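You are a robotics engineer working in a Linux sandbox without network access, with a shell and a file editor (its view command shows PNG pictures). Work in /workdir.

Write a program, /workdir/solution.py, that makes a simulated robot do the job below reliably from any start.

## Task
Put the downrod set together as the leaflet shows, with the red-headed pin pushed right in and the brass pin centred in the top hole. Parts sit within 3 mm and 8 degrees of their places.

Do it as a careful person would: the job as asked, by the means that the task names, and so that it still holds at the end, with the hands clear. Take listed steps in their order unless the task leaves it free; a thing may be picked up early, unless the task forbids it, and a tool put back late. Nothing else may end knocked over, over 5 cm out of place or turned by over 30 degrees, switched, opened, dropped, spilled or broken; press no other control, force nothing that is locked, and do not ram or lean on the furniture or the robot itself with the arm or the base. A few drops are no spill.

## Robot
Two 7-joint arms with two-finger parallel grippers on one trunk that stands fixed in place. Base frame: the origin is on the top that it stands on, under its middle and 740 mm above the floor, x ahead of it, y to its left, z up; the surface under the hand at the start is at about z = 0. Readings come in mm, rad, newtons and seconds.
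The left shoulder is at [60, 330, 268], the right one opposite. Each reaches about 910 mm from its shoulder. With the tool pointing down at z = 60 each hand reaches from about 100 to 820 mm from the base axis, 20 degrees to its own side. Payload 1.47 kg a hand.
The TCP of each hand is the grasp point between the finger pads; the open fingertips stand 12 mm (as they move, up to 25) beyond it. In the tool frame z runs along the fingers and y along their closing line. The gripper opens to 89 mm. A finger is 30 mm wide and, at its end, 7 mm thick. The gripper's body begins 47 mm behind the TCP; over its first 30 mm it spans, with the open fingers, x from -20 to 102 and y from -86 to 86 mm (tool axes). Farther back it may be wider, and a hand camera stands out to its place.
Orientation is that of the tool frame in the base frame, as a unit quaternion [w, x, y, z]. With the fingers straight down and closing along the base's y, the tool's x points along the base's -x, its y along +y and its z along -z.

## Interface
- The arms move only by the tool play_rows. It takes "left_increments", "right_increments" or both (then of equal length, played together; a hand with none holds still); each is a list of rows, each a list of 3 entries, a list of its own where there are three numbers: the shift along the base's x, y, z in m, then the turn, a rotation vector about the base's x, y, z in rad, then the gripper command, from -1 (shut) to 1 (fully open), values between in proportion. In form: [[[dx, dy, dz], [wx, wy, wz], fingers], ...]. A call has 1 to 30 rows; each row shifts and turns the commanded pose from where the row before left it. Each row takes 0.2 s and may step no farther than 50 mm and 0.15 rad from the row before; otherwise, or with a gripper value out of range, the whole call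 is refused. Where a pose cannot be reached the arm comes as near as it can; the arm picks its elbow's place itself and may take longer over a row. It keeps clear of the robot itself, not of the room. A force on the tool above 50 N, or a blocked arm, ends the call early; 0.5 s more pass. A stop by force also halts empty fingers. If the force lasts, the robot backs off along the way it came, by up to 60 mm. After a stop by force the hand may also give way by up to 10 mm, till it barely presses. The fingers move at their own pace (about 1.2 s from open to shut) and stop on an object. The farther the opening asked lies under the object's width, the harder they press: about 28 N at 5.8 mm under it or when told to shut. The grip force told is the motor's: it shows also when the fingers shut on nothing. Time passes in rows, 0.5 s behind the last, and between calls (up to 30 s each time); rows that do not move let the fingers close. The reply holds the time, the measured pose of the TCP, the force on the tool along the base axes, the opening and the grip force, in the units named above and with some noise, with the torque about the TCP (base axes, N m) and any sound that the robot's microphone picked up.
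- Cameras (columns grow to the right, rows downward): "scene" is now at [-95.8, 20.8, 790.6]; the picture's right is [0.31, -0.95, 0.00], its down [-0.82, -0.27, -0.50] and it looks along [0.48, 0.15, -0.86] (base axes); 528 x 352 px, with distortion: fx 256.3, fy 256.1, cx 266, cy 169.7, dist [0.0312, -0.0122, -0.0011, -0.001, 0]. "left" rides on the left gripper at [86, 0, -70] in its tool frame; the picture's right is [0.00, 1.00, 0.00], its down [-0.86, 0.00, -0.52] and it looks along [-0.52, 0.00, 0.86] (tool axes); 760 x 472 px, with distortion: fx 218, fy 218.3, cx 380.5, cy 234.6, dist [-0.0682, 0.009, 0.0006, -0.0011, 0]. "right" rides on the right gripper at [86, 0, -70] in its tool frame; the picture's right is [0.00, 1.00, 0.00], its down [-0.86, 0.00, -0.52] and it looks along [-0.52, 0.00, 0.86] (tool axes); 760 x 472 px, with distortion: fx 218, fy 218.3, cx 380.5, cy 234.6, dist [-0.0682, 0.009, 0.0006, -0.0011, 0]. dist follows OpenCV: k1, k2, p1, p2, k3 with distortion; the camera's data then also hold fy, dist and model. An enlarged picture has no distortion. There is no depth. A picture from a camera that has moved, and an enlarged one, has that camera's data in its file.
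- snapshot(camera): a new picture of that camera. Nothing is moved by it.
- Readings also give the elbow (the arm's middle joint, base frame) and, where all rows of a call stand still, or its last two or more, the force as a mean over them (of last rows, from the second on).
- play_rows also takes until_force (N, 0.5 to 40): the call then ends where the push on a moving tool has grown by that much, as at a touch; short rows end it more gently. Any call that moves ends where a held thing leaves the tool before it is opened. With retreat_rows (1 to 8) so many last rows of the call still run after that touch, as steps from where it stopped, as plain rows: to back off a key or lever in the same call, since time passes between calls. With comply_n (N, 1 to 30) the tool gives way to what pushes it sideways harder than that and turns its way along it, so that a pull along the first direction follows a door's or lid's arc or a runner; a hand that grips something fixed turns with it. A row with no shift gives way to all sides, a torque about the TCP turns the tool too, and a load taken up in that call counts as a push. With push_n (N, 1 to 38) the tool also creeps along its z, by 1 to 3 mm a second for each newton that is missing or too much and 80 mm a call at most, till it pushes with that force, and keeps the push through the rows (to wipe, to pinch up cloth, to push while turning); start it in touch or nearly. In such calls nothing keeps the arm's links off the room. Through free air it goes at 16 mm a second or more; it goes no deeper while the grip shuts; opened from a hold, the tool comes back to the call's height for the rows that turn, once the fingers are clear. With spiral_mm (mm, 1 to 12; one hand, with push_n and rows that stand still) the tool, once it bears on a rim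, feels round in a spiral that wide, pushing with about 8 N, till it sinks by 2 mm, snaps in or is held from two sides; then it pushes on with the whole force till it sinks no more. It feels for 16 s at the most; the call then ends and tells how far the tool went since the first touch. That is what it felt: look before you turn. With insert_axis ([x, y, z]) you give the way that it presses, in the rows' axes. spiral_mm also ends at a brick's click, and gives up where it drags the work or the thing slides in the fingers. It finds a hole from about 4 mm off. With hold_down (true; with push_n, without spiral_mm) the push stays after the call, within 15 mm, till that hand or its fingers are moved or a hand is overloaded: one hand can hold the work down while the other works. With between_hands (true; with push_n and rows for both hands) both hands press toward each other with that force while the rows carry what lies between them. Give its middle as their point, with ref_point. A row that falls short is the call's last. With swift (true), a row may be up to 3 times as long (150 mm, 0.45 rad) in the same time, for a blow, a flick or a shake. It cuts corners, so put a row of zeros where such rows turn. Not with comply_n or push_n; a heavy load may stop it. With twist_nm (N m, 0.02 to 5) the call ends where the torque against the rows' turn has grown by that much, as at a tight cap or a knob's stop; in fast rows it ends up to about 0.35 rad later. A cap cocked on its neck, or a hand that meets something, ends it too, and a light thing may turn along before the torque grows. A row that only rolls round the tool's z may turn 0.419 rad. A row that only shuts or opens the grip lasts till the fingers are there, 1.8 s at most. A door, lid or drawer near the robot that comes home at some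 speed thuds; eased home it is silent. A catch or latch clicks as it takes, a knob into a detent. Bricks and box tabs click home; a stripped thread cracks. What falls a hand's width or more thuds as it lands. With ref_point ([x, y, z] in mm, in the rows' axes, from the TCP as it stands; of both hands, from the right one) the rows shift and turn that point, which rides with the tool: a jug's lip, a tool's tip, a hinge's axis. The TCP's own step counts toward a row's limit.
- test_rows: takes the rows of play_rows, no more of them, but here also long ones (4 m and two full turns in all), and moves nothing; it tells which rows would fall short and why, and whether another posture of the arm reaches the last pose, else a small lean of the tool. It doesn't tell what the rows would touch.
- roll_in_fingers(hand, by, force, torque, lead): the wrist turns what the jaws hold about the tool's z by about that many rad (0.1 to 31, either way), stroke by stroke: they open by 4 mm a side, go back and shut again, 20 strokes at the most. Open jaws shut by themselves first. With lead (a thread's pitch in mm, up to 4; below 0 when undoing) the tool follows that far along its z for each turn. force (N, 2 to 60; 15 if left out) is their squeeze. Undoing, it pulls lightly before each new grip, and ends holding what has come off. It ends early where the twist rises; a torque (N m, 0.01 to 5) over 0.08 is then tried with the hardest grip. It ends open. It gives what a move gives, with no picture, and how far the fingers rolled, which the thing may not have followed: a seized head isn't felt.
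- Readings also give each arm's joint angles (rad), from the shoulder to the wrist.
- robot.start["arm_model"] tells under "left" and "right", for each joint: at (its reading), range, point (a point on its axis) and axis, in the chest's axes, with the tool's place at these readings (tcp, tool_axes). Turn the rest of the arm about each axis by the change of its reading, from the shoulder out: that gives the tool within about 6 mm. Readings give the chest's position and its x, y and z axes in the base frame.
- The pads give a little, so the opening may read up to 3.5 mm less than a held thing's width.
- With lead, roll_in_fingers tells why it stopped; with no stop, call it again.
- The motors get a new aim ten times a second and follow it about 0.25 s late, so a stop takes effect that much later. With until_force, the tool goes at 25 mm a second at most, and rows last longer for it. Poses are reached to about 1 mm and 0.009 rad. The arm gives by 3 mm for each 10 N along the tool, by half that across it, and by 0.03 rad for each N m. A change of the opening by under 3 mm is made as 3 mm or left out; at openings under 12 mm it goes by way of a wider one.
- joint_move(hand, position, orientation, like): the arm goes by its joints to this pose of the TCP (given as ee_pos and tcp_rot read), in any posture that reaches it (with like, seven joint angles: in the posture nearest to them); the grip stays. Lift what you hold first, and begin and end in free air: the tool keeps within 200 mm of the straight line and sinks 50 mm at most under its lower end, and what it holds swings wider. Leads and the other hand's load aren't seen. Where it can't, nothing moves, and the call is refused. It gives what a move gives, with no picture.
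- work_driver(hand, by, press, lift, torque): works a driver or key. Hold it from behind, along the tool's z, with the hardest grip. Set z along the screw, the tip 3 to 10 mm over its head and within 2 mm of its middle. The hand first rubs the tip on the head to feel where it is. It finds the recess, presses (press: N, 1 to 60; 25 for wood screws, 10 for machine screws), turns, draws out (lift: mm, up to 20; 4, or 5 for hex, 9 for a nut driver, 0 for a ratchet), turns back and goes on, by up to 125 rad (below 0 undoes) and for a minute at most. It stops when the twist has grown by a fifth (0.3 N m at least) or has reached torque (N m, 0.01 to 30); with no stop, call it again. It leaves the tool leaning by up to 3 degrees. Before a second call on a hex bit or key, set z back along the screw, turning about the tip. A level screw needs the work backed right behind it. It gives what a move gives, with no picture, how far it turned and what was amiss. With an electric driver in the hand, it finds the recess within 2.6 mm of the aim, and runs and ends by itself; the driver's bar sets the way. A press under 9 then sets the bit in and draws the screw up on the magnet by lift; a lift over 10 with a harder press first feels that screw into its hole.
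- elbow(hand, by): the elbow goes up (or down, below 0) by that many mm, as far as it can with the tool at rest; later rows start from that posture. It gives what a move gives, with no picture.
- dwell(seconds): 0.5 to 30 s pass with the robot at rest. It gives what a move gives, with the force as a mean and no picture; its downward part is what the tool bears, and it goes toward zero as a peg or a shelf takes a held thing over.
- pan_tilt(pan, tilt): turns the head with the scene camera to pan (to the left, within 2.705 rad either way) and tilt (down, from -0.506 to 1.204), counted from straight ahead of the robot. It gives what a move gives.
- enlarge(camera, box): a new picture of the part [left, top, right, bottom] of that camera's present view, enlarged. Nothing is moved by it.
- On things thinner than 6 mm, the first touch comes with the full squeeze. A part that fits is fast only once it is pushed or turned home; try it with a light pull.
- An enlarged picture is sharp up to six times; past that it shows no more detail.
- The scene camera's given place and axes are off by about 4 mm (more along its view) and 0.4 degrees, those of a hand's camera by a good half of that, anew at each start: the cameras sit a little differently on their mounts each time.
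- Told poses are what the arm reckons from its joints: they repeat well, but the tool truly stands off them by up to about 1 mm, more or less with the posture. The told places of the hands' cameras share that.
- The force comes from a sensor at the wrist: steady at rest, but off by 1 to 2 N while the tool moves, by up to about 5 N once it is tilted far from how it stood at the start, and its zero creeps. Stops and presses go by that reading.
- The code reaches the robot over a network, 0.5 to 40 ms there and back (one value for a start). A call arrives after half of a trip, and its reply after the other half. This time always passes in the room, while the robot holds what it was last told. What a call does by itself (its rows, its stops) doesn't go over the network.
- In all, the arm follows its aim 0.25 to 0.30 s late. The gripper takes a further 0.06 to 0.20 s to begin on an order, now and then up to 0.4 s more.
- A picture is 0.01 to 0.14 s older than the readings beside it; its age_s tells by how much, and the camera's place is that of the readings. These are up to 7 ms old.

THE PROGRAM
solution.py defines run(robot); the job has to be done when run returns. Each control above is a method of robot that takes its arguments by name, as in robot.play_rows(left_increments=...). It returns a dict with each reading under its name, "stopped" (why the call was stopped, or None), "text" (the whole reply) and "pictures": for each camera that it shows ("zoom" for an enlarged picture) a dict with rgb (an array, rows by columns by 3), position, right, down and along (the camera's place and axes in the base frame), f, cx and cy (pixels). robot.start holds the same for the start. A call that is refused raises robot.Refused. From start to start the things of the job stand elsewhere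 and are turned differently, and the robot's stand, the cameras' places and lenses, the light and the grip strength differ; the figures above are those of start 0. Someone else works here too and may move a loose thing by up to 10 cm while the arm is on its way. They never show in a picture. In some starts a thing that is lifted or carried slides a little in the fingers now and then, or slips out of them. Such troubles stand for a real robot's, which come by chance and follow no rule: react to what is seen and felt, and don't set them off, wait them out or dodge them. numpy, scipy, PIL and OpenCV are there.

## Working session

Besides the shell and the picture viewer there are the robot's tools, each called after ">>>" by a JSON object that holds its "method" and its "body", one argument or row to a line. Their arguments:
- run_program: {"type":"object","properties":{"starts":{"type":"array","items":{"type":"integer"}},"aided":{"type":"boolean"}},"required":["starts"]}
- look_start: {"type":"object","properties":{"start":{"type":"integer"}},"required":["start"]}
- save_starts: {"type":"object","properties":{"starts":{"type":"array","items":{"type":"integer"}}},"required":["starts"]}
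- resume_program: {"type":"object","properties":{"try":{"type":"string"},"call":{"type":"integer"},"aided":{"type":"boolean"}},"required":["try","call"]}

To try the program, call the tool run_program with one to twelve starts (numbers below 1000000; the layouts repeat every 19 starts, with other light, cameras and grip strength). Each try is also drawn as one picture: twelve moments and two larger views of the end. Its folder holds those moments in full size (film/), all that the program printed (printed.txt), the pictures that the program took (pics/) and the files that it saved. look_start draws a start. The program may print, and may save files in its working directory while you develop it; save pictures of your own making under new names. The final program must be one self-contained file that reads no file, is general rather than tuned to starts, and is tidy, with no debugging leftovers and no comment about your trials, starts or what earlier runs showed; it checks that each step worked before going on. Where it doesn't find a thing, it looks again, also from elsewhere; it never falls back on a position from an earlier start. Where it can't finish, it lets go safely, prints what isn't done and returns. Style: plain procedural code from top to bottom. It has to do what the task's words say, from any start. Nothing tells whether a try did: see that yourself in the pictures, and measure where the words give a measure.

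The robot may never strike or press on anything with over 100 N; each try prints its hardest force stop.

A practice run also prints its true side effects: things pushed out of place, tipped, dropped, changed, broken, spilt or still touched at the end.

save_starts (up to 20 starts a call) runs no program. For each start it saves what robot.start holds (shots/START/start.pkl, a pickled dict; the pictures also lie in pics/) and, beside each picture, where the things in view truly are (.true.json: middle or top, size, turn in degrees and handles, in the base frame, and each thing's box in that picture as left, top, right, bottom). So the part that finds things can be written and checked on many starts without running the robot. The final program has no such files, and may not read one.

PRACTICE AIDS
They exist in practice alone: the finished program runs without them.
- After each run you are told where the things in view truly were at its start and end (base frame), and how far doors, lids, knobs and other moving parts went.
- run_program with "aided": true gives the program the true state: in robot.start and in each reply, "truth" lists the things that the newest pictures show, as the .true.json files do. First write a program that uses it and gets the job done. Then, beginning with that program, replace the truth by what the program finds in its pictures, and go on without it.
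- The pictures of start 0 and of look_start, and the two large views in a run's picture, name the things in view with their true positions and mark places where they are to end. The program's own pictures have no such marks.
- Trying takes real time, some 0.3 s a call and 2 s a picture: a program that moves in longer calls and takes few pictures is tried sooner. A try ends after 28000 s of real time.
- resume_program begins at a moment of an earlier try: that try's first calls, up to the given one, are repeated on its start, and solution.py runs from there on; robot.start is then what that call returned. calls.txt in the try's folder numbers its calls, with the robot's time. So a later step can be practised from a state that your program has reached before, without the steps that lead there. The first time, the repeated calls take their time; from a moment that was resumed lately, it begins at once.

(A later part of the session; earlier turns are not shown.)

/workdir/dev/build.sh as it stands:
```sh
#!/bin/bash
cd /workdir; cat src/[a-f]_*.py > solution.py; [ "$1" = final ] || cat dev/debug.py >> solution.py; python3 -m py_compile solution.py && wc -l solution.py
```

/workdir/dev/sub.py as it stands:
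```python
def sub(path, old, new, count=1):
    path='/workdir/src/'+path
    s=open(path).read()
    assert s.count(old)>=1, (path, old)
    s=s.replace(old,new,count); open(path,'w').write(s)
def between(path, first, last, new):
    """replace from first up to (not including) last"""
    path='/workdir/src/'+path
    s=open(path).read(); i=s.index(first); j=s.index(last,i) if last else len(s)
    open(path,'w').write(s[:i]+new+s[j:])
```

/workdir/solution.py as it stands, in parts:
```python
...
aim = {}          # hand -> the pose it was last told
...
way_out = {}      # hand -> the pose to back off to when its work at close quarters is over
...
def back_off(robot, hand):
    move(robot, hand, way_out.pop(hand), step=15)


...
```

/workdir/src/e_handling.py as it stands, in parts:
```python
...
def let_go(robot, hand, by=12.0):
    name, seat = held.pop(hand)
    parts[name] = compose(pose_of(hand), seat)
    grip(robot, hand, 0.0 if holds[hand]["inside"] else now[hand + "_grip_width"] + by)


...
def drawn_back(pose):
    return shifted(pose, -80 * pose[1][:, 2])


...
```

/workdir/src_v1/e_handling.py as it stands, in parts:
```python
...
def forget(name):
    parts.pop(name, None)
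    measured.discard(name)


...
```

```bash
cd /workdir && awk '$2>620 && $2<735' runs/059_start3/calls.txt | tr '\n' ';'; cp solution.py dev/practice_059.py; printf 'def run(robot):\n    robot.dwell(seconds=1)\n' > solution.py
```

```text
395 623.1 s play_rows;396 624.4 s play_rows;397 624.5 s test_rows;398 628.4 s play_rows;399 629.5 s elbow;400 632.6 s joint_move;401 632.6 s test_rows;402 638.0 s play_rows;403 638.0 s enlarge;404 640.6 s test_rows;405 643.9 s play_rows;406 645.1 s elbow;407 645.1 s enlarge;408 647.5 s test_rows;409 653.3 s play_rows;410 653.3 s enlarge;411 655.6 s test_rows;412 659.0 s play_rows;413 659.0 s enlarge;414 665.3 s test_rows;415 668.7 s play_rows;416 669.7 s elbow;417 669.7 s enlarge;418 674.6 s test_rows;419 679.3 s play_rows;420 680.8 s elbow;421 680.8 s enlarge;422 681.3 s enlarge;423 683.5 s test_rows;424 687.6 s play_rows;425 687.7 s enlarge;426 690.2 s test_rows;427 693.1 s play_rows;428 693.2 s enlarge;429 696.3 s test_rows;430 698.8 s play_rows;431 698.8 s enlarge;432 703.6 s play_rows;433 706.8 s play_rows;434 708.9 s play_rows;435 710.9 s play_rows;436 712.4 s play_rows;437 712.4 s enlarge;438 714.2 s enlarge;439 716.4 s test_rows;440 720.0 s play_rows;441 720.0 s enlarge;442 722.9 s play_rows;443 726.1 s play_rows;444 728.0 s play_rows;445 728.8 s play_rows;446 728.9 s test_rows;447 731.4 s play_rows;448 731.5 s enlarge;449 732.4 s test_rows;
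```

>>> {"method": "resume_program", "body": {
  "try": "059_start3",
  "call": 431
}}

```text
start 3: the program ran to its end; ended at 700 s after 1 calls; force stops 0; side effects: dr canopy was dropped, not set down; picture: runs/060_start3/film.png
truly, at the start (base frame, mm): motor coupling middle [227.0, 196.0, 18.0], turned 53.0 degrees; short downrod middle [370.0, 455.0, 73.0], turned -60.0 degrees; red-headed pin middle [106.0, 114.0, 5.0], turned -87.0 degrees; coupling cover middle [291.0, 329.0, 23.0], turned -115.0 degrees; trim ring middle [503.0, 412.0, 6.0], turned 3.0 degrees; ceiling cup middle [409.0, -92.0, 23.0], turned -4.0 degrees; hanger ball middle [418.0, 214.0, 15.0], turned -95.0 degrees; brass pin middle [440.0, 23.0, 3.0], turned 57.0 degrees; downrod leaflet middle [622.0, 146.0, 133.0], turned -91.0 degrees
truly, at the end (base frame, mm): motor coupling middle [219.0, -70.0, 18.0], turned 105.0 degrees; short downrod middle [219.0, -69.0, 78.0], turned -78.0 degrees; coupling cover middle [219.0, -70.0, 29.0], turned 148.0 degrees; trim ring middle [218.0, -70.0, 58.0], turned -24.0 degrees; ceiling cup middle [267.0, -29.0, 51.0], turned 146.0 degrees; hanger ball middle [418.0, 214.0, 15.0], turned -95.0 degrees; brass pin middle [478.0, 139.0, 3.0], turned 16.0 degrees; downrod leaflet middle [622.0, 146.0, 133.0], turned -91.0 degrees
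```

```bash
cd /workdir; cat solution.py | head -3; awk '$2>440 && $2<525' runs/059_start3/calls.txt | tr '\n' ';'
```

```text
def run(robot):
    robot.dwell(seconds=1)
290 442.2 s play_rows;291 444.1 s play_rows;292 446.3 s play_rows;293 446.3 s test_rows;294 449.7 s play_rows;295 450.5 s elbow;296 450.6 s enlarge;297 453.5 s test_rows;298 457.1 s play_rows;299 457.9 s elbow;300 457.9 s enlarge;301 460.3 s enlarge;302 462.5 s test_rows;303 464.2 s play_rows;304 465.1 s elbow;305 465.1 s enlarge;306 468.9 s play_rows;307 471.8 s play_rows;308 473.8 s play_rows;309 475.5 s play_rows;310 475.6 s enlarge;311 475.8 s test_rows;312 477.4 s play_rows;313 477.4 s enlarge;314 478.7 s play_rows;315 481.6 s play_rows;316 483.6 s play_rows;317 485.3 s play_rows;318 485.5 s test_rows;319 490.9 s play_rows;320 491.7 s elbow;321 491.8 s enlarge;322 491.9 s enlarge;323 492.2 s test_rows;324 494.0 s play_rows;325 495.1 s elbow;326 495.1 s enlarge;327 496.5 s play_rows;328 499.4 s play_rows;329 501.4 s play_rows;330 502.9 s play_rows;331 503.9 s test_rows;332 503.9 s test_rows;333 510.4 s play_rows;334 511.4 s play_rows;335 513.1 s elbow;336 516.8 s play_rows;337 518.6 s play_rows;338 521.5 s play_rows;339 523.0 s play_rows;340 523.1 s test_rows;
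```

>>> {"method": "resume_program", "body": {
  "try": "059_start3",
  "call": 317
}}

```text
start 3: the program ran to its end; ended at 487 s after 1 calls; force stops 0; side effects: none; picture: runs/061_start3/film.png
truly, at the start (base frame, mm): motor coupling middle [227.0, 196.0, 18.0], turned 53.0 degrees; short downrod middle [370.0, 455.0, 73.0], turned -60.0 degrees; red-headed pin middle [106.0, 114.0, 5.0], turned -87.0 degrees; coupling cover middle [291.0, 329.0, 23.0], turned -115.0 degrees; trim ring middle [503.0, 412.0, 6.0], turned 3.0 degrees; ceiling cup middle [409.0, -92.0, 23.0], turned -4.0 degrees; hanger ball middle [418.0, 214.0, 15.0], turned -95.0 degrees; brass pin middle [440.0, 23.0, 3.0], turned 57.0 degrees; downrod leaflet middle [622.0, 146.0, 133.0], turned -91.0 degrees
truly, at the end (base frame, mm): motor coupling middle [219.0, -69.0, 18.0], turned 105.0 degrees; short downrod middle [219.0, -70.0, 78.0], turned -75.0 degrees; coupling cover middle [219.0, -70.0, 29.0], turned 156.0 degrees; trim ring middle [219.0, -69.0, 58.0], turned -16.0 degrees; ceiling cup middle [380.0, -50.0, 23.0], turned -4.0 degrees; hanger ball middle [418.0, 214.0, 15.0], turned -95.0 degrees; brass pin middle [478.0, 139.0, 3.0], turned 16.0 degrees; downrod leaflet middle [622.0, 146.0, 133.0], turned -91.0 degrees
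```

```bash
cd /workdir && cp dev/final_052.py solution.py && sed -n 236,246p runs/059_start3/log.txt | cut -c1-200; grep -n "attitude cup measure" runs/05[89]*/log.txt | cut -c1-200; cat src/b_parts.py
```

```text
 394.8 l search<pick 14 [387.1  62.3 260.4] yaw -0 lean 0 F [-0.3, 0.1, 0.5] w 18.8 q [ 1.1 -0.2 -0.4  2.1 -0.1  1.2  0.8]  
 395.7   attitude cup find_fallen<scan # [60] 0.86 mid [364.31  -5.57  24.35] axis [-0.02 -0.02 -1.  ]
 395.7   scan # 60 {'ball': [417.0, 216.0], 'brass': [441.0, 24.0], 'cup': [364.0, -6.0]} (array([291.54,  75.27]), 0)
 402.9 l approach<close_in 18 [309.   19.2 213.7] yaw -120 lean 43 F [-0.4, 0.2, 0.5] w 0.0 q [ 1.3  0.1 -0.1  2.  -0.5  1.5 -0.7]  
 402.9   scan # 61 {'ball': [418.0, 215.0], 'brass': [441.0, 24.0]} (array([290.32,  74.59]), 0)
 402.9   attitude cup measure<close_in # [62] 0.74 mid [362.97  -6.82  26.08] axis [ 0.05  0.03 -1.  ]
 410.4 l approach<close_in 12 [366.2  -2.8 115.6] yaw -135 lean 41 F [-0.3, 0.0, 0.6] w 0.0 q [ 1.   0.3 -0.5  2.2  0.9  1.2 -2.4]  
 411.3   attitude cup measure<close_in # [62, 63] 0.74 mid [362.35  -7.18  27.03] axis [ 0.05  0.03 -1.  ]
 411.3   take cup {'cost': 10.0, 'room': 30.0, 'direct': 0.0}
 414.7 l move<take 1 [364.8  -2.8 116.6] yaw -135 lean 41 F [-0.2, 0.1, 0.6] w 0.0 q [ 1.   0.3 -0.5  2.2  0.9  1.2 -2.4]  
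 417.7 l feel<take 10 [365.1  -3.1  71.2] yaw -135 lean 41 F [0.0, 0.1, 0.5] w 0.0 q [ 1.   0.4 -0.5  2.2  1.   1.1 -2.5]  
runs/058_start2/log.txt:223: 363.7   attitude cup measure<close_in # [58] 0.74 mid [217.09 -55.54  23.1 ] axis [ 0. -0.  1.]
runs/058_start2/log.txt:226: 370.1   attitude cup measure<close_in # [58, 59] 0.76 mid [216.43 -55.48  22.49] axis [ 0. -0.  1.]
runs/058_start2/log.txt:267: 436.6   attitude cup measure<close_in # [67] 0.77 mid [281.26  18.89  24.42] axis [ 0.   -0.06  1.  ]
runs/058_start2/log.txt:270: 442.5   attitude cup measure<close_in # [67, 68] 0.56 mid [282.46  18.25  27.66] axis [ 0.03 -0.06  1.  ]
runs/058_start2/log.txt:329: 542.6   attitude cup measure<close_in # [77] 0.63 mid [  26.05 -173.73   26.94] axis [-0.07 -0.05 -1.  ]
runs/058_start2/log.txt:331: 548.5   attitude cup measure<close_in # [77, 78] 0.59 mid [  24.01 -175.22   23.63] axis [-0.07 -0.04 -1.  ]
runs/058_start2/log.txt:413: 597.6   attitude cup measure<close_in # [84] 0.79 mid [345.73 -49.31  23.11] axis [0. 0. 1.]
runs/058_start2/log.txt:416: 603.2   attitude cup measure<close_in # [84, 85] 0.76 mid [345.74 -49.34  23.23] axis [0. 0. 1.]
runs/059_start2/log.txt:229: 383.0   attitude cup measure<close_in # [59] 0.76 mid [323.31 164.29  23.14] axis [-0.   -0.01  1.  ]
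runs/059_start2/log.txt:232: 389.4   attitude cup measure<close_in # [59, 60] 0.54 mid [323.3  163.18  24.26] axis [ 0.02 -0.06  1.  ]
runs/059_start2/log.txt:273: 466.3   attitude cup measure<close_in # [68] 0.70 mid [107.18 166.96  25.92] axis [-0.03  0.06 -1.  ]
runs/059_start2/log.txt:275: 471.6   attitude cup measure<close_in # [68, 69] 0.64 mid [106.4  167.64  23.95] axis [-0.05  0.08 -1.  ]
runs/059_start2/log.txt:384: 512.6   attitude cup measure<close_in # [75] 0.78 mid [406.68 -21.07  23.06] axis [ 0. -0.  1.]
runs/059_start2/log.txt:387: 518.8   attitude cup measure<close_in # [75, 76] 0.78 mid [406.35 -21.51  22.4 ] axis [ 0. -0.  1.]
runs/059_start2/log.txt:428: 588.7   attitude cup measure<close_in # [84] 0.78 mid [112.94 151.56  23.14] axis [-0.   -0.01  1.  ]
runs/059_start2/log.txt:431: 596.8   attitude cup measure<close_in # [84, 85] 0.76 mid [112.5  151.85  22.28] axis [-0.   -0.01  1.  ]
runs/059_start3/log.txt:241: 402.9   attitude cup measure<close_in # [62] 0.74 mid [362.97  -6.82  26.08] axis [ 0.05  0.03 -1.  ]
runs/059_start3/log.txt:243: 411.3   attitude cup measure<close_in # [62, 63] 0.74 mid [362.35  -7.18  27.03] axis [ 0.05  0.03 -1.  ]
runs/059_start3/log.txt:352: 457.9   attitude cup measure<close_in # [69] 0.78 mid [413.53 -18.45  23.13] axis [-0. -0.  1.]
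runs/059_start3/log.txt:355: 465.1   attitude cup measure<close_in # [69, 70] 0.77 mid [413.76 -18.27  22.66] axis [-0. -0.  1.]
runs/059_start3/log.txt:408: 563.4   attitude cup measure<close_in # [81] 0.78 mid [ 231.37 -177.97   23.09] axis [0. 0. 1.]
runs/059_start3/log.txt:411: 570.6   attitude cup measure<close_in # [81, 82] 0.77 mid [ 231.3  -177.92   22.9 ] axis [ 0. -0.  1.]
runs/059_start3/log.txt:468: 680.8   attitude cup measure<close_in # [94] 0.90 mid [268.36 -26.08  50.66] axis [-0.61 -0.79 -0.04]
runs/059_start3/log.txt:473: 687.6   attitude cup measure<close_in # [94, 95] 0.69 mid [251.95 -33.19  57.53] axis [ 0.24 -0.13 -0.96]
runs/059_start3/log.txt:475: 693.1   attitude cup measure<close_in # [94, 95, 96] 0.67 mid [268.49 -28.4   52.63] axis [-0.55 -0.39 -0.74]
runs/059_start3/log.txt:477: 698.8   attitude cup measure<close_in # [94, 95, 96, 97] 0.65 mid [268.24 -27.71  52.66] axis [-0.53 -0.42 -0.74]
runs/059_start3/log.txt:584: 736.6   attitude cup measure<close_in # [103] 0.18 mid [393.14 -42.5   35.17] axis [ 0.81 -0.05  0.59]
runs/059_start3/log.txt:592: 752.9   attitude cup measure<close_in # [106] 0.78 mid [411.05  -7.41  23.13] axis [-0. -0.  1.]
runs/059_start3/log.txt:595: 760.0   attitude cup measure<close_in # [106, 107] 0.77 mid [411.12  -7.3   22.83] axis [-0. -0.  1.]

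# ---------------------------------------------------------------- the things of the job

def solid(profile, holes=()):
    """A solid of revolution from its (radius, z) profile; holes are the rims of its drillings.

    field tells the distance from it on a 0.2 mm grid of its section; skin is points all over it."""
    profile = np.array(profile, float)
    radius, height = profile.max(0)
    section = np.zeros((int(height * 5) + 300, int(radius * 5) + 150), np.uint8)
    cv2.fillPoly(section, [np.round((profile * 5 + [0, 150]) * 16).astype(np.int32)], 1, shift=4)
    outside, inside = [cv2.distanceTransform(image, cv2.DIST_L2, 5) for image in (1 - section, section)]
    rims = np.vstack([np.linspace(a, b, int(np.linalg.norm(b - a) / 12) + 1, endpoint=False)
                      for a, b in zip(profile, np.roll(profile, -1, 0))])
    return dict(profile=profile, radius=radius, height=height, holes=list(holes), field=(outside - inside) / 5,
                skin=np.vstack([circle(r, z, 8 + 4 * int(r / 12)) for r, z in rims]))


def gap_to(shape, points):
    """How far points in the solid's own frame are from it, true up to 30 mm; below 0 inside it."""
    rows, columns = shape["field"].shape
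    r = np.minimum(np.round(np.hypot(points[..., 0], points[..., 1]) * 5).astype(int), columns - 1)
    return shape["field"][np.clip(np.round(points[..., 2] * 5 + 150).astype(int), 0, rows - 1), r]


def skin_of(name, pose):
    return pose[0] + SHAPES[name]["skin"] @ pose[1].T


def middle_of(name, pose):
    return pose[0] + pose[1][:, 2] * SHAPES[name]["height"] / 2


def upright(pose):
    return pose[1][2, 2] > 0.98


def reversed_pose(name, pose):
    """The pose of the part in the same place with its ends swapped."""
    return pose[0] + SHAPES[name]["height"] * pose[1][:, 2], pose[1] @ turn([np.pi, 0, 0])


def cross_hole(wall, z, radius):
    y, dz, _ = circle(radius, 0, 20).T
    return [np.column_stack([side * np.sqrt(wall ** 2 - y ** 2), y, z + dz]) for side in (1, -1)]


SOCKET_FLOOR, SOCKET_RADIUS, SOCKET_HOLE, SOCKET_TOP = 5.0, 16.0, 22.0, 36.0
ROD_RADIUS, ROD_HOLE, ROD_LENGTH = 10.5, 128.0, 145.0
RED_SHAFT, RED_SLOPE = 36.0, 0.11

SHAPES = dict(
    coupling=solid([(10.8, 0), (36, 0), (36, 4.5), (18, 4.5), (16, 6.5), (16, 36), (11.8, 36), (10.8, 34.2)],
                   cross_hole(SOCKET_RADIUS, SOCKET_HOLE, 3.25)
                   + [circle(2.7, 4.5, 14) + 27 * heading(np.radians(a)) for a in (45, 135, 225, 315)]),
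    rod=solid([(8.6, 0), (9.7, 0), (10.5, 0.8), (10.5, 144.2), (9.7, 145), (8.6, 145)],
              cross_hole(ROD_RADIUS, 17, 3.2) + cross_hole(ROD_RADIUS, ROD_HOLE, 3.2)),
    red=solid([(0, 0), (1.2, 0), (3, 2.8), (3, 36), (6.5, 36), (6.5, 49), (5.7, 50), (0, 50)]),
    cover=solid([(38, 0), (40, 0), (40, 22), (37, 26), (28, 32), (16.7, 35), (16.7, 45.2), (15.9, 46),
                 (10.9, 46), (10.9, 32), (38, 22)]),
    ring=solid([(11.9, 0), (23.4, 0), (24, 0.6), (24, 10.4), (23.4, 11), (11.9, 11), (10.95, 9.9), (10.95, 1)]),
    cup=solid([(11.2, 0), (22, 0), (28, 4), (32, 8), (40, 18), (46.4, 29), (49.3, 39), (50, 46), (48.4, 46),
               (47.5, 39), (44.5, 29), (38.5, 18.5), (31, 9), (27, 5), (22, 2.5), (11.2, 1.6)]),
    ball=solid([(12, 0), (15.5, 0), (19, 5), (21.2, 11), (22.5, 17), (23, 23), (23, 29), (22, 30), (12, 30),
                (11, 29), (11, 1)]),
    brass=solid([(0, 0), (1.2, 0), (3, 2.8), (3, 39.2), (1.2, 42), (0, 42)]),
)
PINS = ("red", "brass")
TITLES = dict(coupling="coupling", rod="rod", red="red-headed pin", cover="cover", ring="trim ring",
              cup="ceiling cup", ball="hanger ball", brass="brass pin")

# How high each part's lower face lies on the finished set.
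SEATS = dict(cover=6.0, ring=52.4, cup=63.4, ball=66.0)

# A pin's hole: its height, the radius of its wall and how far past its middle the pin's tip belongs.
# The pin, in about this hold, starts lead before the wall and aim over the hole, with the hand at one of these rolls.
PIN_HOLES = dict(
    red=dict(height=SOCKET_HOLE, wall=SOCKET_RADIUS, home=RED_SHAFT - SOCKET_RADIUS, lead=20, aim=-1.0,
             hold=(np.array([54, 0, 20.5]), turn([0, -np.pi / 2, 0])), rolls=(0.6, -0.6, 0.8, -0.8)),
    brass=dict(height=SOCKET_FLOOR + ROD_HOLE, wall=ROD_RADIUS, home=SHAPES["brass"]["height"] / 2, lead=45, aim=0.4,
               hold=(np.array([49, 0, 22.5]), turn([0, -np.pi / 2, 0])), rolls=(0.0, 0.3, -0.3)),
)

# For a lying pin: how far along it the middle of its coloured part is, and its radius there.
PIN_BELLIES = dict(red=(43, 6.5), brass=(21, 3.0))

# For a standing part: its width between the pads and the height of the fingertips on it.
GRIPS = dict(coupling=(32, 16), rod=(21, 112), cover=(33.3, 36), ring=(48, 1.5), cup=(5.5, 36), ball=(45.6, 18))
CUP_WALL = 46.5

# For a part that has fallen over: its width where it is widest, and how far along its z that is.
WAISTS = dict(coupling=(72, 2.5), rod=(21, 110), cover=(80, 11), ring=(48, 5.5), ball=(45.6, 24))

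# The pin rest, a plate with five posts: x, y, half length, half width and height of each.
REST_BLOCKS = [(0, 0, 45, 32, 3.5), (-28, 22, 7, 2, 17), (-28, -2, 7, 2, 17), (-28, -17, 3, 4.5, 9.5),
               (28, 16, 7, 2, 17), (28, -16, 7, 2, 17)]


def wire_frame(blocks):
    """A thing known by the edges of its upright blocks, all but the first standing on the first."""
    lines, floor = [], blocks[0][4]
    for x, y, length, width, height in blocks:
        corners = [np.array([x + i * length, y + j * width, floor]) for i, j in ((1, 1), (1, -1), (-1, -1), (-1, 1))]
        lines += zip(corners, np.roll(corners, 1, 0))
        lines += [(corner, flat(corner) + height * UP) for corner in corners if height > floor]
    points = [np.linspace(a, b, int(np.linalg.norm(b - a) / 2) + 2)[1:-1] for a, b in lines]
    tangents = [np.tile(unit(b - a), (len(line), 1)) for (a, b), line in zip(lines, points)]
    return dict(wires=(np.vstack(points), np.vstack(tangents)))


SHAPES["rest"] = wire_frame(REST_BLOCKS)

# What tells a standing part from above: level circles (radius, z) that are rims, and those of its colour.
SIGNS = dict(
    coupling=dict(rims=[(36, 4), (16, 36), (11, 36)], colour="pale", faces=[(22, 4), (32, 4)]),
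    rod=dict(rims=[(10.5, 145)], colour="dark", faces=[(7, 50), (7, 80), (7, 110), (7, 140)]),
    cover=dict(rims=[(40, 2), (40, 22), (16.7, 46), (11, 46)], colour="dark", faces=[(24, 33), (34, 24)]),
    ring=dict(rims=[(24, 11), (11, 11)], colour="gold", faces=[(17.5, 11)]),
    cup=dict(rims=[(50, 46), (11.2, 1)], colour="dark", faces=[(44, 46), (30, 30)]),
    ball=dict(rims=[(23, 30), (11, 30)], colour="dark", faces=[(17, 30)]),
)

USUAL_SCORE = dict(coupling=0.58, rod=0.75, red=0.58, cover=0.7, ring=0.8, cup=0.76, ball=0.82, brass=0.74)

# The leaflet is a sloping board; this is how dark its print is, coarsely.
LEAFLET_WIDTH, LEAFLET_FACE, LEAFLET_DEPTH, LEAFLET_SLOPE = 420.0, 300.0, 193.0, np.radians(62)
LEAFLET_PRINT = (
    ".+++++++++.+++..............",
    ".....++....++....+..+++...+.",
    "....+++....+....++..+#+..++.",
    "........#....+.....+....#+..",
    "..+#....#....#.....#...+##..",
    ".+##++..#....#....###...#+..",
    ".+++++..#....#+...###..+##+.",
    "........++..++++..+++.+####.",
    "++..##+..+##+.+++..+..+++++.",
    "...+.....+++..+..+###+......",
    ".+###..+##..+##+.#####+####.",
    "..##+.+###+.####.+###+#####+",
    "..+#...+##...##+.+###++####.",
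    "..##+..###..+##+.####+.+##..",
    "..+++..+++..+++++.+++....+++",
)
```

```bash
cd /workdir && cat src/f_steps.py
```

```text
# ---------------------------------------------------------------- the steps of the leaflet

def begin(robot):
    """Draws both arms in, finds the leaflet and then the parts."""
    for store in (now, aim, jaws, cameras, held, holds, way_out, parked, baulked, botched, barred,
                  parts, measured, lost, fitted, world):
        store.clear()
    now.update(robot.start)
    for hand in SIDE:
        aim[hand], jaws[hand] = pose_of(hand), 20.0
        cameras[hand] = dict(lens=plain_view(robot.start["pictures"][hand]), known=False,
                             tilt=np.zeros(3), shift=np.zeros(3), mount=np.zeros(6))
    for hand, side in SIDE.items():
        origin, axes = aim[hand]
        untwist = turn(-UP * side * now[hand + "_joint angles"][6] / 3)
        move(robot, hand, (flat(origin) + 360 * UP, untwist @ axes))
        azimuth = bearing(origin - SHOULDER[hand])
        drawn_in = SHOULDER[hand] + 220 * heading(azimuth) + 360 * UP, tool_axes(azimuth + 1.4 * side)
        play(robot, hand, swing(hand, aim[hand], drawn_in))
    sightings = []
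    for pan in (0.0, 0.45, -0.45):
        robot.pan_tilt(pan=pan, tilt=0.9)
        picture = robot.enlarge(camera="scene", box=[66, 30, 462, 294])["pictures"]["zoom"]
        sightings.append(find_leaflet(plain_view(picture)))
        world["leaflet"], score = max(sightings, key=lambda found: found[1])
        if score > 0.6:
            break
    if score < 0.45:
        del world["leaflet"]
        raise Setback("cannot find the leaflet")
    for hand in SIDE:
        park(robot, hand)


def tool_at(name, seat, hole, depth, side):
    """The tool's pose that holds a pin's tip this far past the middle of a hole, from one end and at one roll."""
    way = side[0] * hole[1]
    tip = hole[0] + depth * way + UP * PIN_HOLES[name]["aim"]
    return tool_for(seat, tool_axes(bearing(way), 0, side[1]), tip, -way)


def lanes(name, seat, hole):
    """The ways in which a hand can bring a pin to a hole, with their poses, their room and their cost.

    Only loose parts may stand in them."""
    wall, home, points = PIN_HOLES[name]["wall"], PIN_HOLES[name]["home"], hand_points(23 if name == "red" else 16)
    fixed, loose = obstacles_but(*parts), obstacles_but(name, "coupling", "rod", *fitted)
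    found = []
    for side in itertools.product((1, -1), PIN_HOLES[name]["rolls"]):
        poses = [tool_at(name, seat, hole, depth, side) for depth in (-wall - PIN_HOLES[name]["lead"], -wall, home)]
        if clearance(poses, points, fixed) > 4:
            room = clearance(poses, points, loose)
            for hand in SIDE:
                cost = strain(hand, poses[0]) + 10 * abs(side[1]) + 20 - np.clip(room, 0, 20) + 25 * (room < 4)
                found.append(dict(hand=hand, side=side, poses=poses, points=points, room=room, cost=cost))
    return [lane for lane in found if lane["cost"] < np.inf and reluctance(lane["hand"]) < 60]


def awkwardness(spot, angle):
    """A cost for building the set at this spot with its holes at this bearing: how well the pins can get in."""
    total = 0.0
    for name, hole in PIN_HOLES.items():
        ways = lanes(name, hole["hold"], (spot + hole["height"] * UP, heading(angle)))
        best = sorted(min([lane["cost"] for lane in ways if lane["hand"] == hand], default=np.inf) for hand in SIDE)
        total += best[0] + 0.4 * min(best[1], 80)
    return total


def set_coupling(robot):
    """Stands the coupling where both hands have room to work, and checks the cameras on it."""
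    placer = fetch(robot, "coupling")
    put_down(robot, placer, awkwardness)
    if "coupling" not in parts:
        raise Setback("the coupling does not stand upright yet")
    seen = calibrate(robot, placer)
    if not (seen and cameras[other(placer)]["known"]):
        seen |= calibrate(robot, other(placer))
    if not seen:
        raise Setback("neither hand can get round the coupling")
    if awkwardness(flat(parts["coupling"][0]), bearing(parts["coupling"][1][:, 0])) == np.inf:
        raise Setback("the coupling does not stand with its cross hole where the hands can get at it")
    measured.add("coupling")


def fit_rod(robot):
    """Stands the rod in the socket with its lower hole in line with the socket's."""
    if "coupling" not in measured:
        set_coupling(robot)
    hand = fetch(robot, "rod")
    if "coupling" not in measured:
        raise Setback("the coupling has been moved")

    def seats():
        """The tool's poses with the rod's foot on the socket's floor, for either way round."""
        socket, rod = parts["coupling"], compose(aim[hand], held[hand][1])
        angle = bearing(socket[1][:, 0]) - bearing(rod[1][:, 0])
        foot = flat(socket[0]) + SOCKET_FLOOR * UP
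        return [tool_for(held[hand][1], turn(UP * (angle + half)) @ aim[hand][1], foot, UP) for half in (0, np.pi)]

    entry = SOCKET_TOP - SOCKET_FLOOR
    if not any(go(robot, hand, shifted(seat, UP * (entry + 32)), then=[seat])
               for seat in sorted(seats(), key=lambda pose: strain(hand, pose))):
        raise Setback("the rod cannot be brought over the coupling")
    measure_load(robot, hand)
    feel(robot, hand, shifted(min(seats(), key=lambda pose: unlike(pose, aim[hand])), UP * (entry + 12)), force=4)
    view = look(robot, hand, parts["coupling"][0] + 35 * UP, 48)
    refit_coupling(view)
    measure_load(robot, hand, view)
    seat = min(seats(), key=lambda pose: unlike(pose, aim[hand]))
    way_out[hand] = shifted(seat, UP * (entry + 25))
    try:
        lower(robot, hand, seat, entry, 0.5)
        let_go(robot, hand, 20)
    finally:
        if hand not in held:
            parts["rod"] = flat(parts["coupling"][0]) + SOCKET_FLOOR * UP, parts["coupling"][1]
            fitted.extend(["coupling", "rod"])
    back_off(robot, hand)


def check_rod(robot):
    try:
        hand = measure_set(robot, 0.0)
        refit_coupling(look(robot, hand, parts["coupling"][0] + 15 * UP, 44))
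        askew = wrap(2 * (bearing(parts["rod"][1][:, 0]) - bearing(parts["coupling"][1][:, 0]))) / 2
        if abs(askew) > 0.06 or abs(parts["rod"][0][2] - SOCKET_FLOOR) > 1.8:
            raise Setback(f"the rod's holes are {np.degrees(askew):.0f} degrees off, or it is not down")
    except Setback:
        fitted.clear()
        raise


def lower(robot, hand, seat, entry, short):
    """Lowers the load straight to short mm over the seat; it enters its mate entry mm over it."""
    for aside in [(0, 0), (1.2, 0), (-1.2, 0), (0, 1.2), (0, -1.2)]:
        line = shifted(seat, np.append(aside, 0))
        feel(robot, hand, shifted(line, UP * (entry + 5)), force=4)
        if feel(robot, hand, shifted(line, UP * (entry - 8)), force=4, step=1.5):
            feel(robot, hand, shifted(seat, UP * short), force=5)
            if aim[hand][0][2] < seat[0][2] + short + 3:
                return
        move(robot, hand, shifted(aim[hand], UP * (seat[0][2] + entry + 5 - aim[hand][0][2])), step=10)
    raise Setback(f"the {TITLES[held[hand][0]]} would not go down")


def rod_top():
    return flat(parts["rod"][0]) + (SOCKET_FLOOR + ROD_LENGTH) * UP


def refit_coupling(view):
    """Measures the coupling again; what is fitted in it goes with it."""
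    before = parts["coupling"]
    pose, score = fit("coupling", [view], before, [4, 4, 0.3, 0, 0, 0.05], 8)
    if score < 0.6 * USUAL_SCORE["coupling"]:
        measured.discard("coupling")
        raise Setback("the coupling is not where it was left")
    for name in fitted:
        parts[name] = shifted(parts[name], flat(pose[0] - before[0]))
    parts["coupling"] = pose


def refit_rod(view, twist):
    """Measures the rod's upper end again; the rest of the set goes with it."""
    before = rod_top() - ROD_LENGTH * UP, parts["rod"][1]
    pose, score = fit("rod", [view], before, [4, 4, 0.5, 0.008, 0.008, twist], 10, pivot=ROD_LENGTH)
    if score < 0.55 * USUAL_SCORE["rod"]:
        raise Setback("the rod is not where it was left")
    foot = pose[0] + ROD_LENGTH * (pose[1][:, 2] - UP)
    for name in fitted:
        parts[name] = shifted(parts[name], flat(foot - before[0]))
    parts["rod"] = foot, turn(UP * bearing(pose[1][:, 0]))


def measure_set(robot, facing):
    """Looks down on the set, the camera turned by facing from the line of the holes; returns the hand used."""
    yaw = bearing(parts["rod"][1][:, 0]) + facing
    options = []
    for hand, half, more in itertools.product(SIDE, (0, np.pi), (0, 0.45, -0.45)):
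        goal = rod_top() + 48 * UP, tool_axes(yaw + half + more)
        cost = strain(hand, goal) + 3 * reluctance(hand) + 20 * abs(more) + 0.02 * min(unlike(goal, aim[hand]), 300)
        options.append(dict(cost=cost, hand=hand, goal=goal, then=[], gap=max(jaws[hand], 50.0)))
    option = first_reached(robot, options)
    if option is None:
        raise Setback("no hand can get over the set")
    refit_rod(look(robot, option["hand"], rod_top() - 15 * UP, 34), 0 if facing else 0.08)
    return option["hand"]


def thread(robot, name):
    """Slides a part down the rod as far as the hand can follow, and lets it go."""
    hand = fetch(robot, name)
    distance = max(SHAPES[below]["radius"] for below in fitted) + SHAPES[name]["radius"] + 5

    def seated(axes):
        return tool_for(held[hand][1], axes, flat(rod_top()) + SEATS[name] * UP, UP)

    def tight(tool):
        """Whether the opened hand would meet the rod or the part that was fitted last."""
        points, (origin, axes) = hand_points(gap_of(hand) + 12), relative(parts[fitted[-1]], tool)
        return (clearance([tool], points, np.array(boxes_of("rod", parts["rod"]))) < 4
                or gap_to(SHAPES[fitted[-1]], origin + points @ axes.T).min() < 1)

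    def gap_over(seat):
        """How far over its seat the part has to be let go."""
        return max([0.7] + [z + 2 for z in range(0, 90, 2) if tight(shifted(seat, UP * z))])

    options = []
    for yaw in np.arange(12) * np.pi / 6:
        axes = turn(UP * (yaw - yaw_of(aim[hand][1]))) @ aim[hand][1]
        beside = tool_for(held[hand][1], axes, rod_top() + 25 * UP - distance * heading(yaw), UP)
        lowest = shifted(seated(axes), UP * gap_over(seated(axes)))
        room = clearance([lowest], hand_points(gap_of(hand) + 12), obstacles_but(*fitted))
        options.append(dict(cost=strain(hand, lowest) + strain(hand, beside) - room if room > 2 else np.inf,
                            hand=hand, goal=beside, then=[shifted(lowest, 100 * UP), lowest]))
    if first_reached(robot, options) is None:
        raise Setback(f"the {TITLES[name]} cannot be brought over the rod")
    refit_rod(look(robot, hand, rod_top() - 15 * UP, 34), 0)
    measure_load(robot, hand)
    seat, entry = seated(aim[hand][1]), rod_top()[2] - SEATS[name]
    way_out[hand] = shifted(seat, UP * (entry + 25))
    try:
        move(robot, hand, way_out[hand], step=20)
        lower(robot, hand, seat, entry - dict(cover=32).get(name, 0), gap_over(seat))
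        let_go(robot, hand)
        way_out[hand] = flat(seat[0]) + UP * (rod_top()[2] + 48), seat[1]
    finally:
        if hand not in held:
            parts[name] = flat(rod_top()) + SEATS[name] * UP, LEVEL
            fitted.append(name)
    back_off(robot, hand)


def check_seat(robot, name):
    """Looks, from more sides if need be, whether a part is down on its seat."""
    for facing in (0.0, np.pi / 2, np.pi / 4):
        view = sighting(robot, measure_set(robot, facing), name, 12)
        pose, score = fit(name, [view], parts[name], [1, 1, 5, 0.03, 0.03, 0], 8)
        if score > 0.56 * USUAL_SCORE[name] and abs(pose[0][2] - SEATS[name]) < 2.5 and pose[1][2, 2] > np.cos(0.1):
            return
    forget(name)
    raise Setback(f"the {TITLES[name]} is not on its seat")


def hole_of(name):
    """The middle and the direction of a pin's hole."""
    origin, axes = parts["coupling" if name == "red" else "rod"]
    return flat(origin) + PIN_HOLES[name]["height"] * UP, axes[:, 0]


def refit_hole(robot, hand, name, way):
    """Looks at a pin's hole and the held pin together, and measures the hole again; returns the view."""
    pin = compose(pose_of(hand), held[hand][1])
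    ends = pin[0] + SHAPES[name]["height"] * pin[1][:, 2], hole_of(name)[0] + (PIN_HOLES[name]["wall"] + 6) * way
    view = look(robot, hand, np.mean(ends, 0), max(apart(*ends) / 2, 46 if name == "red" else 38))
    if name == "red":
        refit_coupling(view)
    else:
        refit_rod(view, 0)
    return view


def steady_force(robot, hand, goal):
    """Makes a short move and returns the force at rest after it."""
    play(robot, hand, straight(aim[hand], goal) + [goal] * 2)
    return np.array(now[hand + "_mean force"], float)


def feed(robot, hand, name, way):
    """Feeds a pin in by short steps that give way to what pushes it aside; returns how deep its tip gets.

    The set stands loose, so a pin that is stuck shows by pushing it along."""
    home = PIN_HOLES[name]["home"] + (0.5 if name == "red" else 0.0)

    def depth():
        return (compose(pose_of(hand), held[hand][1])[0] - hole_of(name)[0]) @ way

    free = steady_force(robot, hand, aim[hand])
    push, stalls = np.zeros(3), 0
    for _ in range(20):
        before = depth()
        for _ in range(3):
            aside = push - way * (way @ push)
            aside[2] -= np.clip(aside[2], 0, 0.6)
            aside *= np.linalg.norm(aside) > 0.45
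            ahead = 0.0 if way @ push < -0.7 and aside.any() else np.clip(home - depth(), 0, 1.6)
            push = steady_force(robot, hand, shifted(aim[hand], ahead * way + np.clip(0.3 * aside, -0.6, 0.6))) - free
        refit_hole(robot, hand, name, way)
        stalls = stalls + 1 if depth() < before + 1.5 else 0
        if depth() > home - 0.7 or stalls >= (2 if depth() > home - 4 else 3):
            break
    return depth()


def fit_pin(robot, name):
    """Slides a pin into its hole, at least so far that it stays there."""
    wall, home = PIN_HOLES[name]["wall"], PIN_HOLES[name]["home"]
    ways = [lane for lane in lanes(name, PIN_HOLES[name]["hold"], hole_of(name)) if lane["hand"] not in baulked]
    if not ways:
        baulked.clear()
        raise Setback(f"no hand can bring the {TITLES[name]} to its hole")
    best = min(ways, key=lambda lane: lane["cost"])
    if best["room"] < 4:
        for hand in list(held):
            put_down(robot, hand)
        make_room(robot, name, best["poses"], best["points"])
        raise Setback(f"a part stood in the way of the {TITLES[name]}")
    hand = fetch(robot, name, {lane["hand"] for lane in ways if lane["room"] >= 4})
    option = first_reached(robot, [dict(lane, goal=shifted(lane["poses"][0], 50 * UP * (name == "red")),
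                                        then=lane["poses"])
                                   for lane in lanes(name, held[hand][1], hole_of(name))
                                   if lane["hand"] == hand and lane["room"] > 2
                                   and clearance(lane["poses"], lane["points"], obstacles_but()) > 0.2])
    if option is None:
        baulked.add(hand)
        raise Setback(f"the {hand} hand cannot bring the {TITLES[name]} to its hole")
    way, way_out[hand] = option["side"][0] * hole_of(name)[1], aim[hand]
    if not feel(robot, hand, option["poses"][0], force=4):
        raise Setback(f"something stands in the way of the {TITLES[name]}")
    way_out[hand] = aim[hand]

    def tool(depth):
        return tool_at(name, held[hand][1], hole_of(name), depth, option["side"])

    for depth in (-wall - 8, -wall - 3):
        measure_load(robot, hand, refit_hole(robot, hand, name, way))
        move(robot, hand, tool(depth), step=8)
    try:
        if feed(robot, hand, name, way) < (-5 if name == "red" else 12):
            move(robot, hand, shifted(aim[hand], way * (way @ (tool(-wall - 8)[0] - aim[hand][0]))), step=2)
            refit_hole(robot, hand, name, way)
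            raise Setback(f"the {TITLES[name]} would not go through its hole")
        let_go(robot, hand, 10)
        way_out[hand] = shifted(aim[hand], -22 * way)
    finally:
        if hand not in held:
            parts[name] = hole_of(name)[0] + home * way, axes_along(-way)
            fitted.append(name)
    back_off(robot, hand)
    baulked.clear()


def pin_offset(robot, name):
    """The hand that looked, how far a pin in its hole has yet to go, and the direction of its tip."""
    for facing in (np.pi / 2, np.pi / 2 + 0.6):
        hand = measure_set(robot, facing)
        view = look(robot, hand, hole_of(name)[0], 58 if name == "red" else 42)
        if name == "red":
            refit_coupling(view)
            view["screens"]["coupling"] = parts["coupling"]
        (middle, axis), home = hole_of(name), PIN_HOLES[name]["home"]
        way = -axis * np.sign(axis @ parts[name][1][:, 2])
        frame = axes_along(-way)
        pose, score = max((fit(name, [view], (middle + (home - short) * way, frame), [0.3, 0.3, 2, 0.02, 0.04, 0], 1,
                               frame, pivot=home) for short in range(-6, 34, 3)),
                          key=lambda result: result[1])
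        if score > 0.65 * USUAL_SCORE[name]:
            parts[name] = pose
            return hand, home - (pose[0] - middle) @ way, way
    forget(name)
    raise Setback(f"the {TITLES[name]} is not in its hole")


def check_pin(robot, name):
    """Measures how deep a pin is in, and pushes it with the edge of the shut fingers until it is right."""
    for _ in range(4):
        hand, short, way = pin_offset(robot, name)
        if short < 1.0 if name == "red" else abs(short) < 1.2:
            return
        middle, home = hole_of(name)[0], PIN_HOLES[name]["home"]
        way = way * np.sign(short)
        end = middle - way * (SHAPES[name]["height"] - home - (1.0 if name == "red" else 0.0))
        options = []
        for half, roll in itertools.product((0, np.pi), (0.0, 0.6, -0.6)):
            axes = tool_axes(bearing(way) + half, 0, roll)
            pushed = end - 15 * way - axes @ [0, 3.5, fingertip(0) - 6], axes
            if clearance([pushed], hand_points(0), obstacles_but(name)) > 1:
                options.append(dict(cost=strain(hand, pushed) + 10 * abs(roll), hand=hand, gap=0.0,
                                    goal=shifted(pushed, -way * (abs(short) + 9)), then=[pushed]))
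        option = first_reached(robot, options)
        if option is None:
            break
        way_out[hand] = aim[hand]
        feel(robot, hand, option["then"][0], force=6, step=1.5)
        back_off(robot, hand)
    raise Setback(f"the {TITLES[name]} is still {abs(short):.1f} mm from its place")


def retreat(robot):
    """Backs off after a setback, opening empty fingers first."""
    for hand in list(way_out):
        grip(robot, hand, jaws[hand])
        back_off(robot, hand)


def recover(robot, keep):
    """Backs off, looks round and finds what is lost. What is held is put down unless it is to be kept."""
    retreat(robot)
    for hand in set(SIDE) - parked:
        if go(robot, hand, (flat(aim[hand][0]) + UP * max(aim[hand][0][2], 280), aim[hand][1])):
            scan(robot, hand)
    search(robot, set(lost))
    for hand in [] if keep else list(held):
        put_down(robot, hand)


def do_step(robot, name):
    if name == "coupling":
        search(robot, [*TITLES, "rest"])
        set_coupling(robot)
    elif name == "rod":
        if name not in fitted:
            fit_rod(robot)
        check_rod(robot)
    elif name in PINS:
        if name not in fitted:
            fit_pin(robot, name)
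        check_pin(robot, name)
    else:
        if name not in fitted:
            thread(robot, name)
        check_seat(robot, name)


def finish(robot):
    """Lets go safely of whatever is still held and takes both hands away."""
    for attempt in range(3):
        try:
            retreat(robot)
            for hand in list(held) if attempt == 0 else []:
                put_down(robot, hand)
            for hand in list(held):
                feel(robot, hand, (flat(aim[hand][0]), aim[hand][1]))
                way_out[hand] = shifted(aim[hand], 60 * UP)
                let_go(robot, hand)
                back_off(robot, hand)
            for hand in SIDE:
                park(robot, hand)
            return
        except (Setback, robot.Refused) as setback:
            print(setback)


def run(robot):
    to_do, failures = list(TITLES), 0
    try:
        begin(robot)
    except (Setback, robot.Refused) as setback:
        print(f"Nothing is done: {setback}")
        return
    while to_do and failures < 9:
        try:
            if failures:
                recover(robot, keep=failures % 3 != 2)
            do_step(robot, to_do[0])
            to_do, failures = to_do[1:], 0
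        except (Setback, robot.Refused) as setback:
            print(f"{TITLES[to_do[0]]}: {setback}")
            failures += 4 if str(setback).startswith("cannot find") else 1
    finish(robot)
    print("Not done: " + ", ".join(TITLES[name] for name in to_do) if to_do else "The downrod set is together.")
```

```bash
cd /workdir && cat dev/resume309.py; ls dev; cat runs/053_start340/printed.txt; sed -n 270,285p runs/053_start340/calls.txt | tr '\n' ';'; ls runs/053_start340 runs/053_start340/pics | head -30
```

```text
# ---- development hooks
import pickle as _pk, sys as _sys, traceback as _tb, time as _time
_LOG=[]; _TXT=[]
np.set_printoptions(precision=2,suppress=True,linewidth=200)
def _say(*a): _TXT.append(f"{now.get('time_s',0):6.1f} "+' '.join(str(x) for x in a))
def _caller(k=2):
    f=_sys._getframe(k); n=[]
    while f and len(n)<2:
        if not f.f_code.co_name.startswith(('<','_')): n.append(f.f_code.co_name) if f.f_code.co_name not in ('travel','go','first_reached','fit_load','play') else 0
        f=f.f_back
    return '<'.join(n)
_hv=hand_view
def hand_view(hand,picture):
    v=_hv(hand,picture)
    if '_log' not in picture:
        picture['_log']=dict(tag=_caller(3),h=hand,jpg=cv2.imencode('.jpg',picture['rgb'],[1,96])[1],draw={},i=len(_LOG)); _LOG.append(picture['_log'])
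    picture['_log']['view']={k:x for k,x in v.items() if k!='rgb'}; v['log']=picture['_log']; return v
_fit=fit
def fit(name,views,pose,spread,reach,frame=LEVEL,pivot=0.0):
    p,s=_fit(name,views,pose,spread,reach,frame,pivot); c=_caller()
    if not c.startswith(("find_","any_att","quartered")):
        _say('  fit',name,c,'#',[v['log']['i'] for v in views],f'{s:.2f}','at',p[0],'d',frame.T@(p[0]-pose[0]),'rot',np.degrees(frame.T@turn_between(pose[1],p[1])),f'yaw {np.degrees(bearing(p[1][:,0])):.1f}')
        for v in views:
            v['log'].setdefault('fits',[]).append((name,pose,p,s))
            old=v['log']['draw'].get(name)
            if old is None or not c.startswith('pin_offset') or s>old[1]:
                v['log']['draw'][name]=(traced(name,v,p,*outline(SHAPES[name],(v['eye']-p[0])@p[1]))[1],s)
    return p,s
_play=play
def play(robot,hand,path,**o):
    try: return _play(robot,hand,path,**o)
    finally: _say(hand[0],_caller(),len(path),pose_of(hand)[0],f'yaw {np.degrees(yaw_of(pose_of(hand)[1])):.0f} lean {np.degrees(np.arccos(min(1,-pose_of(hand)[1][2,2]))):.0f}','F',now[hand+'_force'],'w',now[hand+'_grip_width'],'q',np.round(now[hand+'_joint angles'],1),(now['stopped'] or '')[:90],now['text'][now['text'].find('sound'):][:60] if 'sound' in now['text'] else '')
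_reach=reachable
def reachable(robot,hand,path):
    class R:
        Refused=robot.Refused
        def test_rows(self,**k):
            r=robot.test_rows(**k); t=r['text']; _WHY[0]=t[t.find('('):].split(';')[0][:60]+f'/{len(list(k.values())[0])})'; return r
    _WHY=['refused']; ok=_reach(R(),hand,path)
    if not ok: _say('  unreachable',_WHY[0],hand,path[-1][0],f'yaw {np.degrees(yaw_of(path[-1][1])):.0f} lean {np.degrees(np.arccos(min(1,-path[-1][1][2,2]))):.0f}')
    return ok
_scan=scan
def scan(robot,hand):
    old=dict(parts); _scan(robot,hand); _say('  scan #',len(_LOG)-1,{n:middle_of(n,p)[:2].round().tolist() for n,p in parts.items() if old.get(n) is not p},'rest' in world and (world['rest'][0][:2],round(np.degrees(bearing(world['rest'][1][:,0])))))
_cal=calibrate
def calibrate(robot,hand):
    r=_cal(robot,hand); _say('  cal',hand,cameras[hand]['mount']*[1,1,1,1e3,1e3,1e3],parts['coupling'][0],np.degrees(bearing(parts['coupling'][1][:,0]))); return r
_any=any_attitude
def any_attitude(name,views,point,yaw,reach,hints=()):
    p,s=_any(name,views,point,yaw,reach,hints); c=_caller()
    if s>0.45 or c.startswith('measure'): _say('  attitude',name,c,'#',[v['log']['i'] for v in views],f'{s:.2f}','mid',middle_of(name,p),'axis',p[1][:,2])
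    if not c.startswith('find_') or s>0.45:
        for v in views: v['log']['draw'][name+str(round(s,2))]=(traced(name,v,p,*outline(SHAPES[name],(v['eye']-p[0])@p[1]))[1],s)
    return p,s
_steady=steady_force
def steady_force(robot,hand,goal):
    d=goal[0]-aim[hand][0]; f=_steady(robot,hand,goal); _TXT.pop(); _say('    step',d,'at',pose_of(hand)[0],'F',f); return f
_travel=travel
def travel(robot,hand,goal,then=()):
    ok=_travel(robot,hand,goal,then); q=np.round(now[hand+'_joint angles'],1)
    if ok and str(q) not in _TXT[-1]: _say('  elbow',q,pose_of(hand)[0]-aim[hand][0])
    return ok
_take=take
def take(robot,hand,name,grasp):
    _say('  take',name,{k:round(float(grasp[k]),1) for k in('cost','room','direct')}); _take(robot,hand,name,grasp)
_step=do_step
def do_step(robot,name):
    _say('== STEP',name)
    try: _step(robot,name)
    except Setback as e: _say('!! SETBACK',e); raise
_run=run
def run(robot):
    try: _run(robot)
    finally:
        _pk.dump(_LOG,open('log.pkl','wb')); open('log.txt','w').write('\n'.join(_TXT)+'\n')
_go=go
def go(robot,hand,goal,then=()):
    n=len(_TXT); ok=_go(robot,hand,goal,then)
    if not ok and not (len(_TXT)>n and 'unreachable' in _TXT[-1]): _say('  no way',hand,goal[0],f'yaw {np.degrees(yaw_of(goal[1])):.0f} strain {strain(hand,goal):.0f} room {room_for(hand,[goal]):.1f} from room {room_for(hand,[aim[hand]]):.1f}')
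    return ok
_mr=make_room
def make_room(robot,name,poses,points):
    placed=poses[0][0]+points@poses[0][1].T
    _say('  make_room',name,poses[0][0],'leaflet',leaflet_gap(placed).min(),'boxes',box_gaps(placed,obstacles_but(name)).min(0),'low',placed[:,2].min(),{n:middle_of(n,p).round().tolist() for n,p in parts.items()})
    return _mr(robot,name,poses,points)
_begin=begin
def begin(robot):
    start=dict(robot.dwell(seconds=0.5)); start['pictures']={h:robot.snapshot(camera=h)['pictures'][h] for h in SIDE}
    class R:
        def __getattr__(s,k): return start if k=='start' else getattr(robot,k)
    _begin(R())
    o=np.array([244.5,173,0.]); A=turn(UP*np.radians(73))
    parts.update(coupling=(o,A),rod=(o+5*UP,A),cover=(o+6*UP,LEVEL),ring=(o+52.4*UP,LEVEL),red=(o+22*UP+20*A[:,0],axes_along(-A[:,0])))
    fitted.extend(['coupling','rod','red','cover','ring']); measured.add('coupling')
    for h in SIDE: cameras[h]['known']=True
    lost['cup']=np.array([230.,-40,20])
    world['holder']=np.array([370,355,0.])
    search(robot,['cup','ball','brass','rest'])
base.py
build.sh
debug.py
debug_deep.py
debug_keep.py
debug_plain.py
debug_resume.py
debug_spot.py
exp_dome.py
exp_drop.py
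exp_inside.py
exp_inside2.py
exp_lean.py
exp_tumble.py
exp_two.py
exp_upset.py
feeds.py
final_037.py
final_040.py
final_049.py
final_052.py
final_e32.py
fk.py
layouts.py
meas.py
meas2.py
meas3.py
mont.py
mot.py
practice_059.py
rect.py
resume309.py
shapes0.py
show.py
sub.py
survey_data.py
t2.py
t3.py
t4.py
t_315.py
t_att.py
t_ball.py
t_ball2.py
t_detect.py
t_elbow.py
t_fallen.py
t_flip.py
t_gap.py
t_load.py
t_load2.py
t_near.py
t_noise.py
t_place.py
t_refit.py
t_rest.py
t_rest_mc.py
t_restfit.py
t_restopt.py
t_rod.py
t_rod11.py
t_rod2.py
t_scores.py
unused.py
vis.py
cover: the cover slipped out of the fingers
ceiling cup: the ceiling cup slipped out of the fingers
ceiling cup: the ceiling cup lies mouth down, where it is too wide for the fingers
ceiling cup: the ceiling cup lies mouth down, where it is too wide for the fingers
ceiling cup: the ceiling cup lies mouth down, where it is too wide for the fingers
ceiling cup: the ceiling cup lies mouth down, where it is too wide for the fingers
ceiling cup: the ceiling cup lies mouth down, where it is too wide for the fingers
ceiling cup: the ceiling cup lies mouth down, where it is too wide for the fingers
ceiling cup: the ceiling cup lies mouth down, where it is too wide for the fingers
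ceiling cup: the ceiling cup lies mouth down, where it is too wide for the fingers
Not done: ceiling cup, hanger ball, brass pin
270 395.5 s play_rows;271 395.5 s enlarge;272 397.0 s play_rows;273 399.8 s play_rows;274 401.7 s play_rows;275 403.3 s play_rows;276 403.4 s test_rows;277 404.9 s play_rows;278 404.9 s test_rows;279 406.3 s play_rows;280 406.3 s enlarge;281 410.2 s test_rows;282 411.8 s play_rows;283 411.8 s enlarge;284 413.7 s enlarge;285 415.1 s test_rows;runs/053_start340:
calls.txt
film
film.png
pics
printed.txt
solution.py

runs/053_start340/pics:
000_left.json
000_left.png
000_right.json
000_right.png
000_scene.json
000_scene.png
008_zoom.json
008_zoom.png
018_zoom.json
018_zoom.png
021_zoom.json
021_zoom.png
029_zoom.json
029_zoom.png
033_zoom.json
033_zoom.png
041_zoom.json
041_zoom.png
048_zoom.json
048_zoom.png
056_zoom.json
```

```bash
cd /workdir && PYTHONPATH=dev:$PYTHONPATH python3 - <<'E'
from sub import *
sub('e_handling.py', '''    let_go(robot, hand, 10)
    if inside:
        way_out[hand] = drawn_back(aim[hand])
    back_off(robot, hand)
    if option["tilt"] > 0 or sink > 3.5:
        forget(name)
''', '''    let_go(robot, hand, 10)
    if option["tilt"] > 0 or sink > 3.5:
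        forget(name)
    if inside:
        way_out[hand] = drawn_back(aim[hand])
    back_off(robot, hand)
''')
E
dev/build.sh && tail -3 solution.py | cut -c1-120
```

```text
2214 solution.py
    placed=poses[0][0]+points@poses[0][1].T
    _say('  make_room',name,poses[0][0],'leaflet',leaflet_gap(placed).min(),'boxes',box_gaps(placed,obstacles_but(name))
    return _mr(robot,name,poses,points)
```

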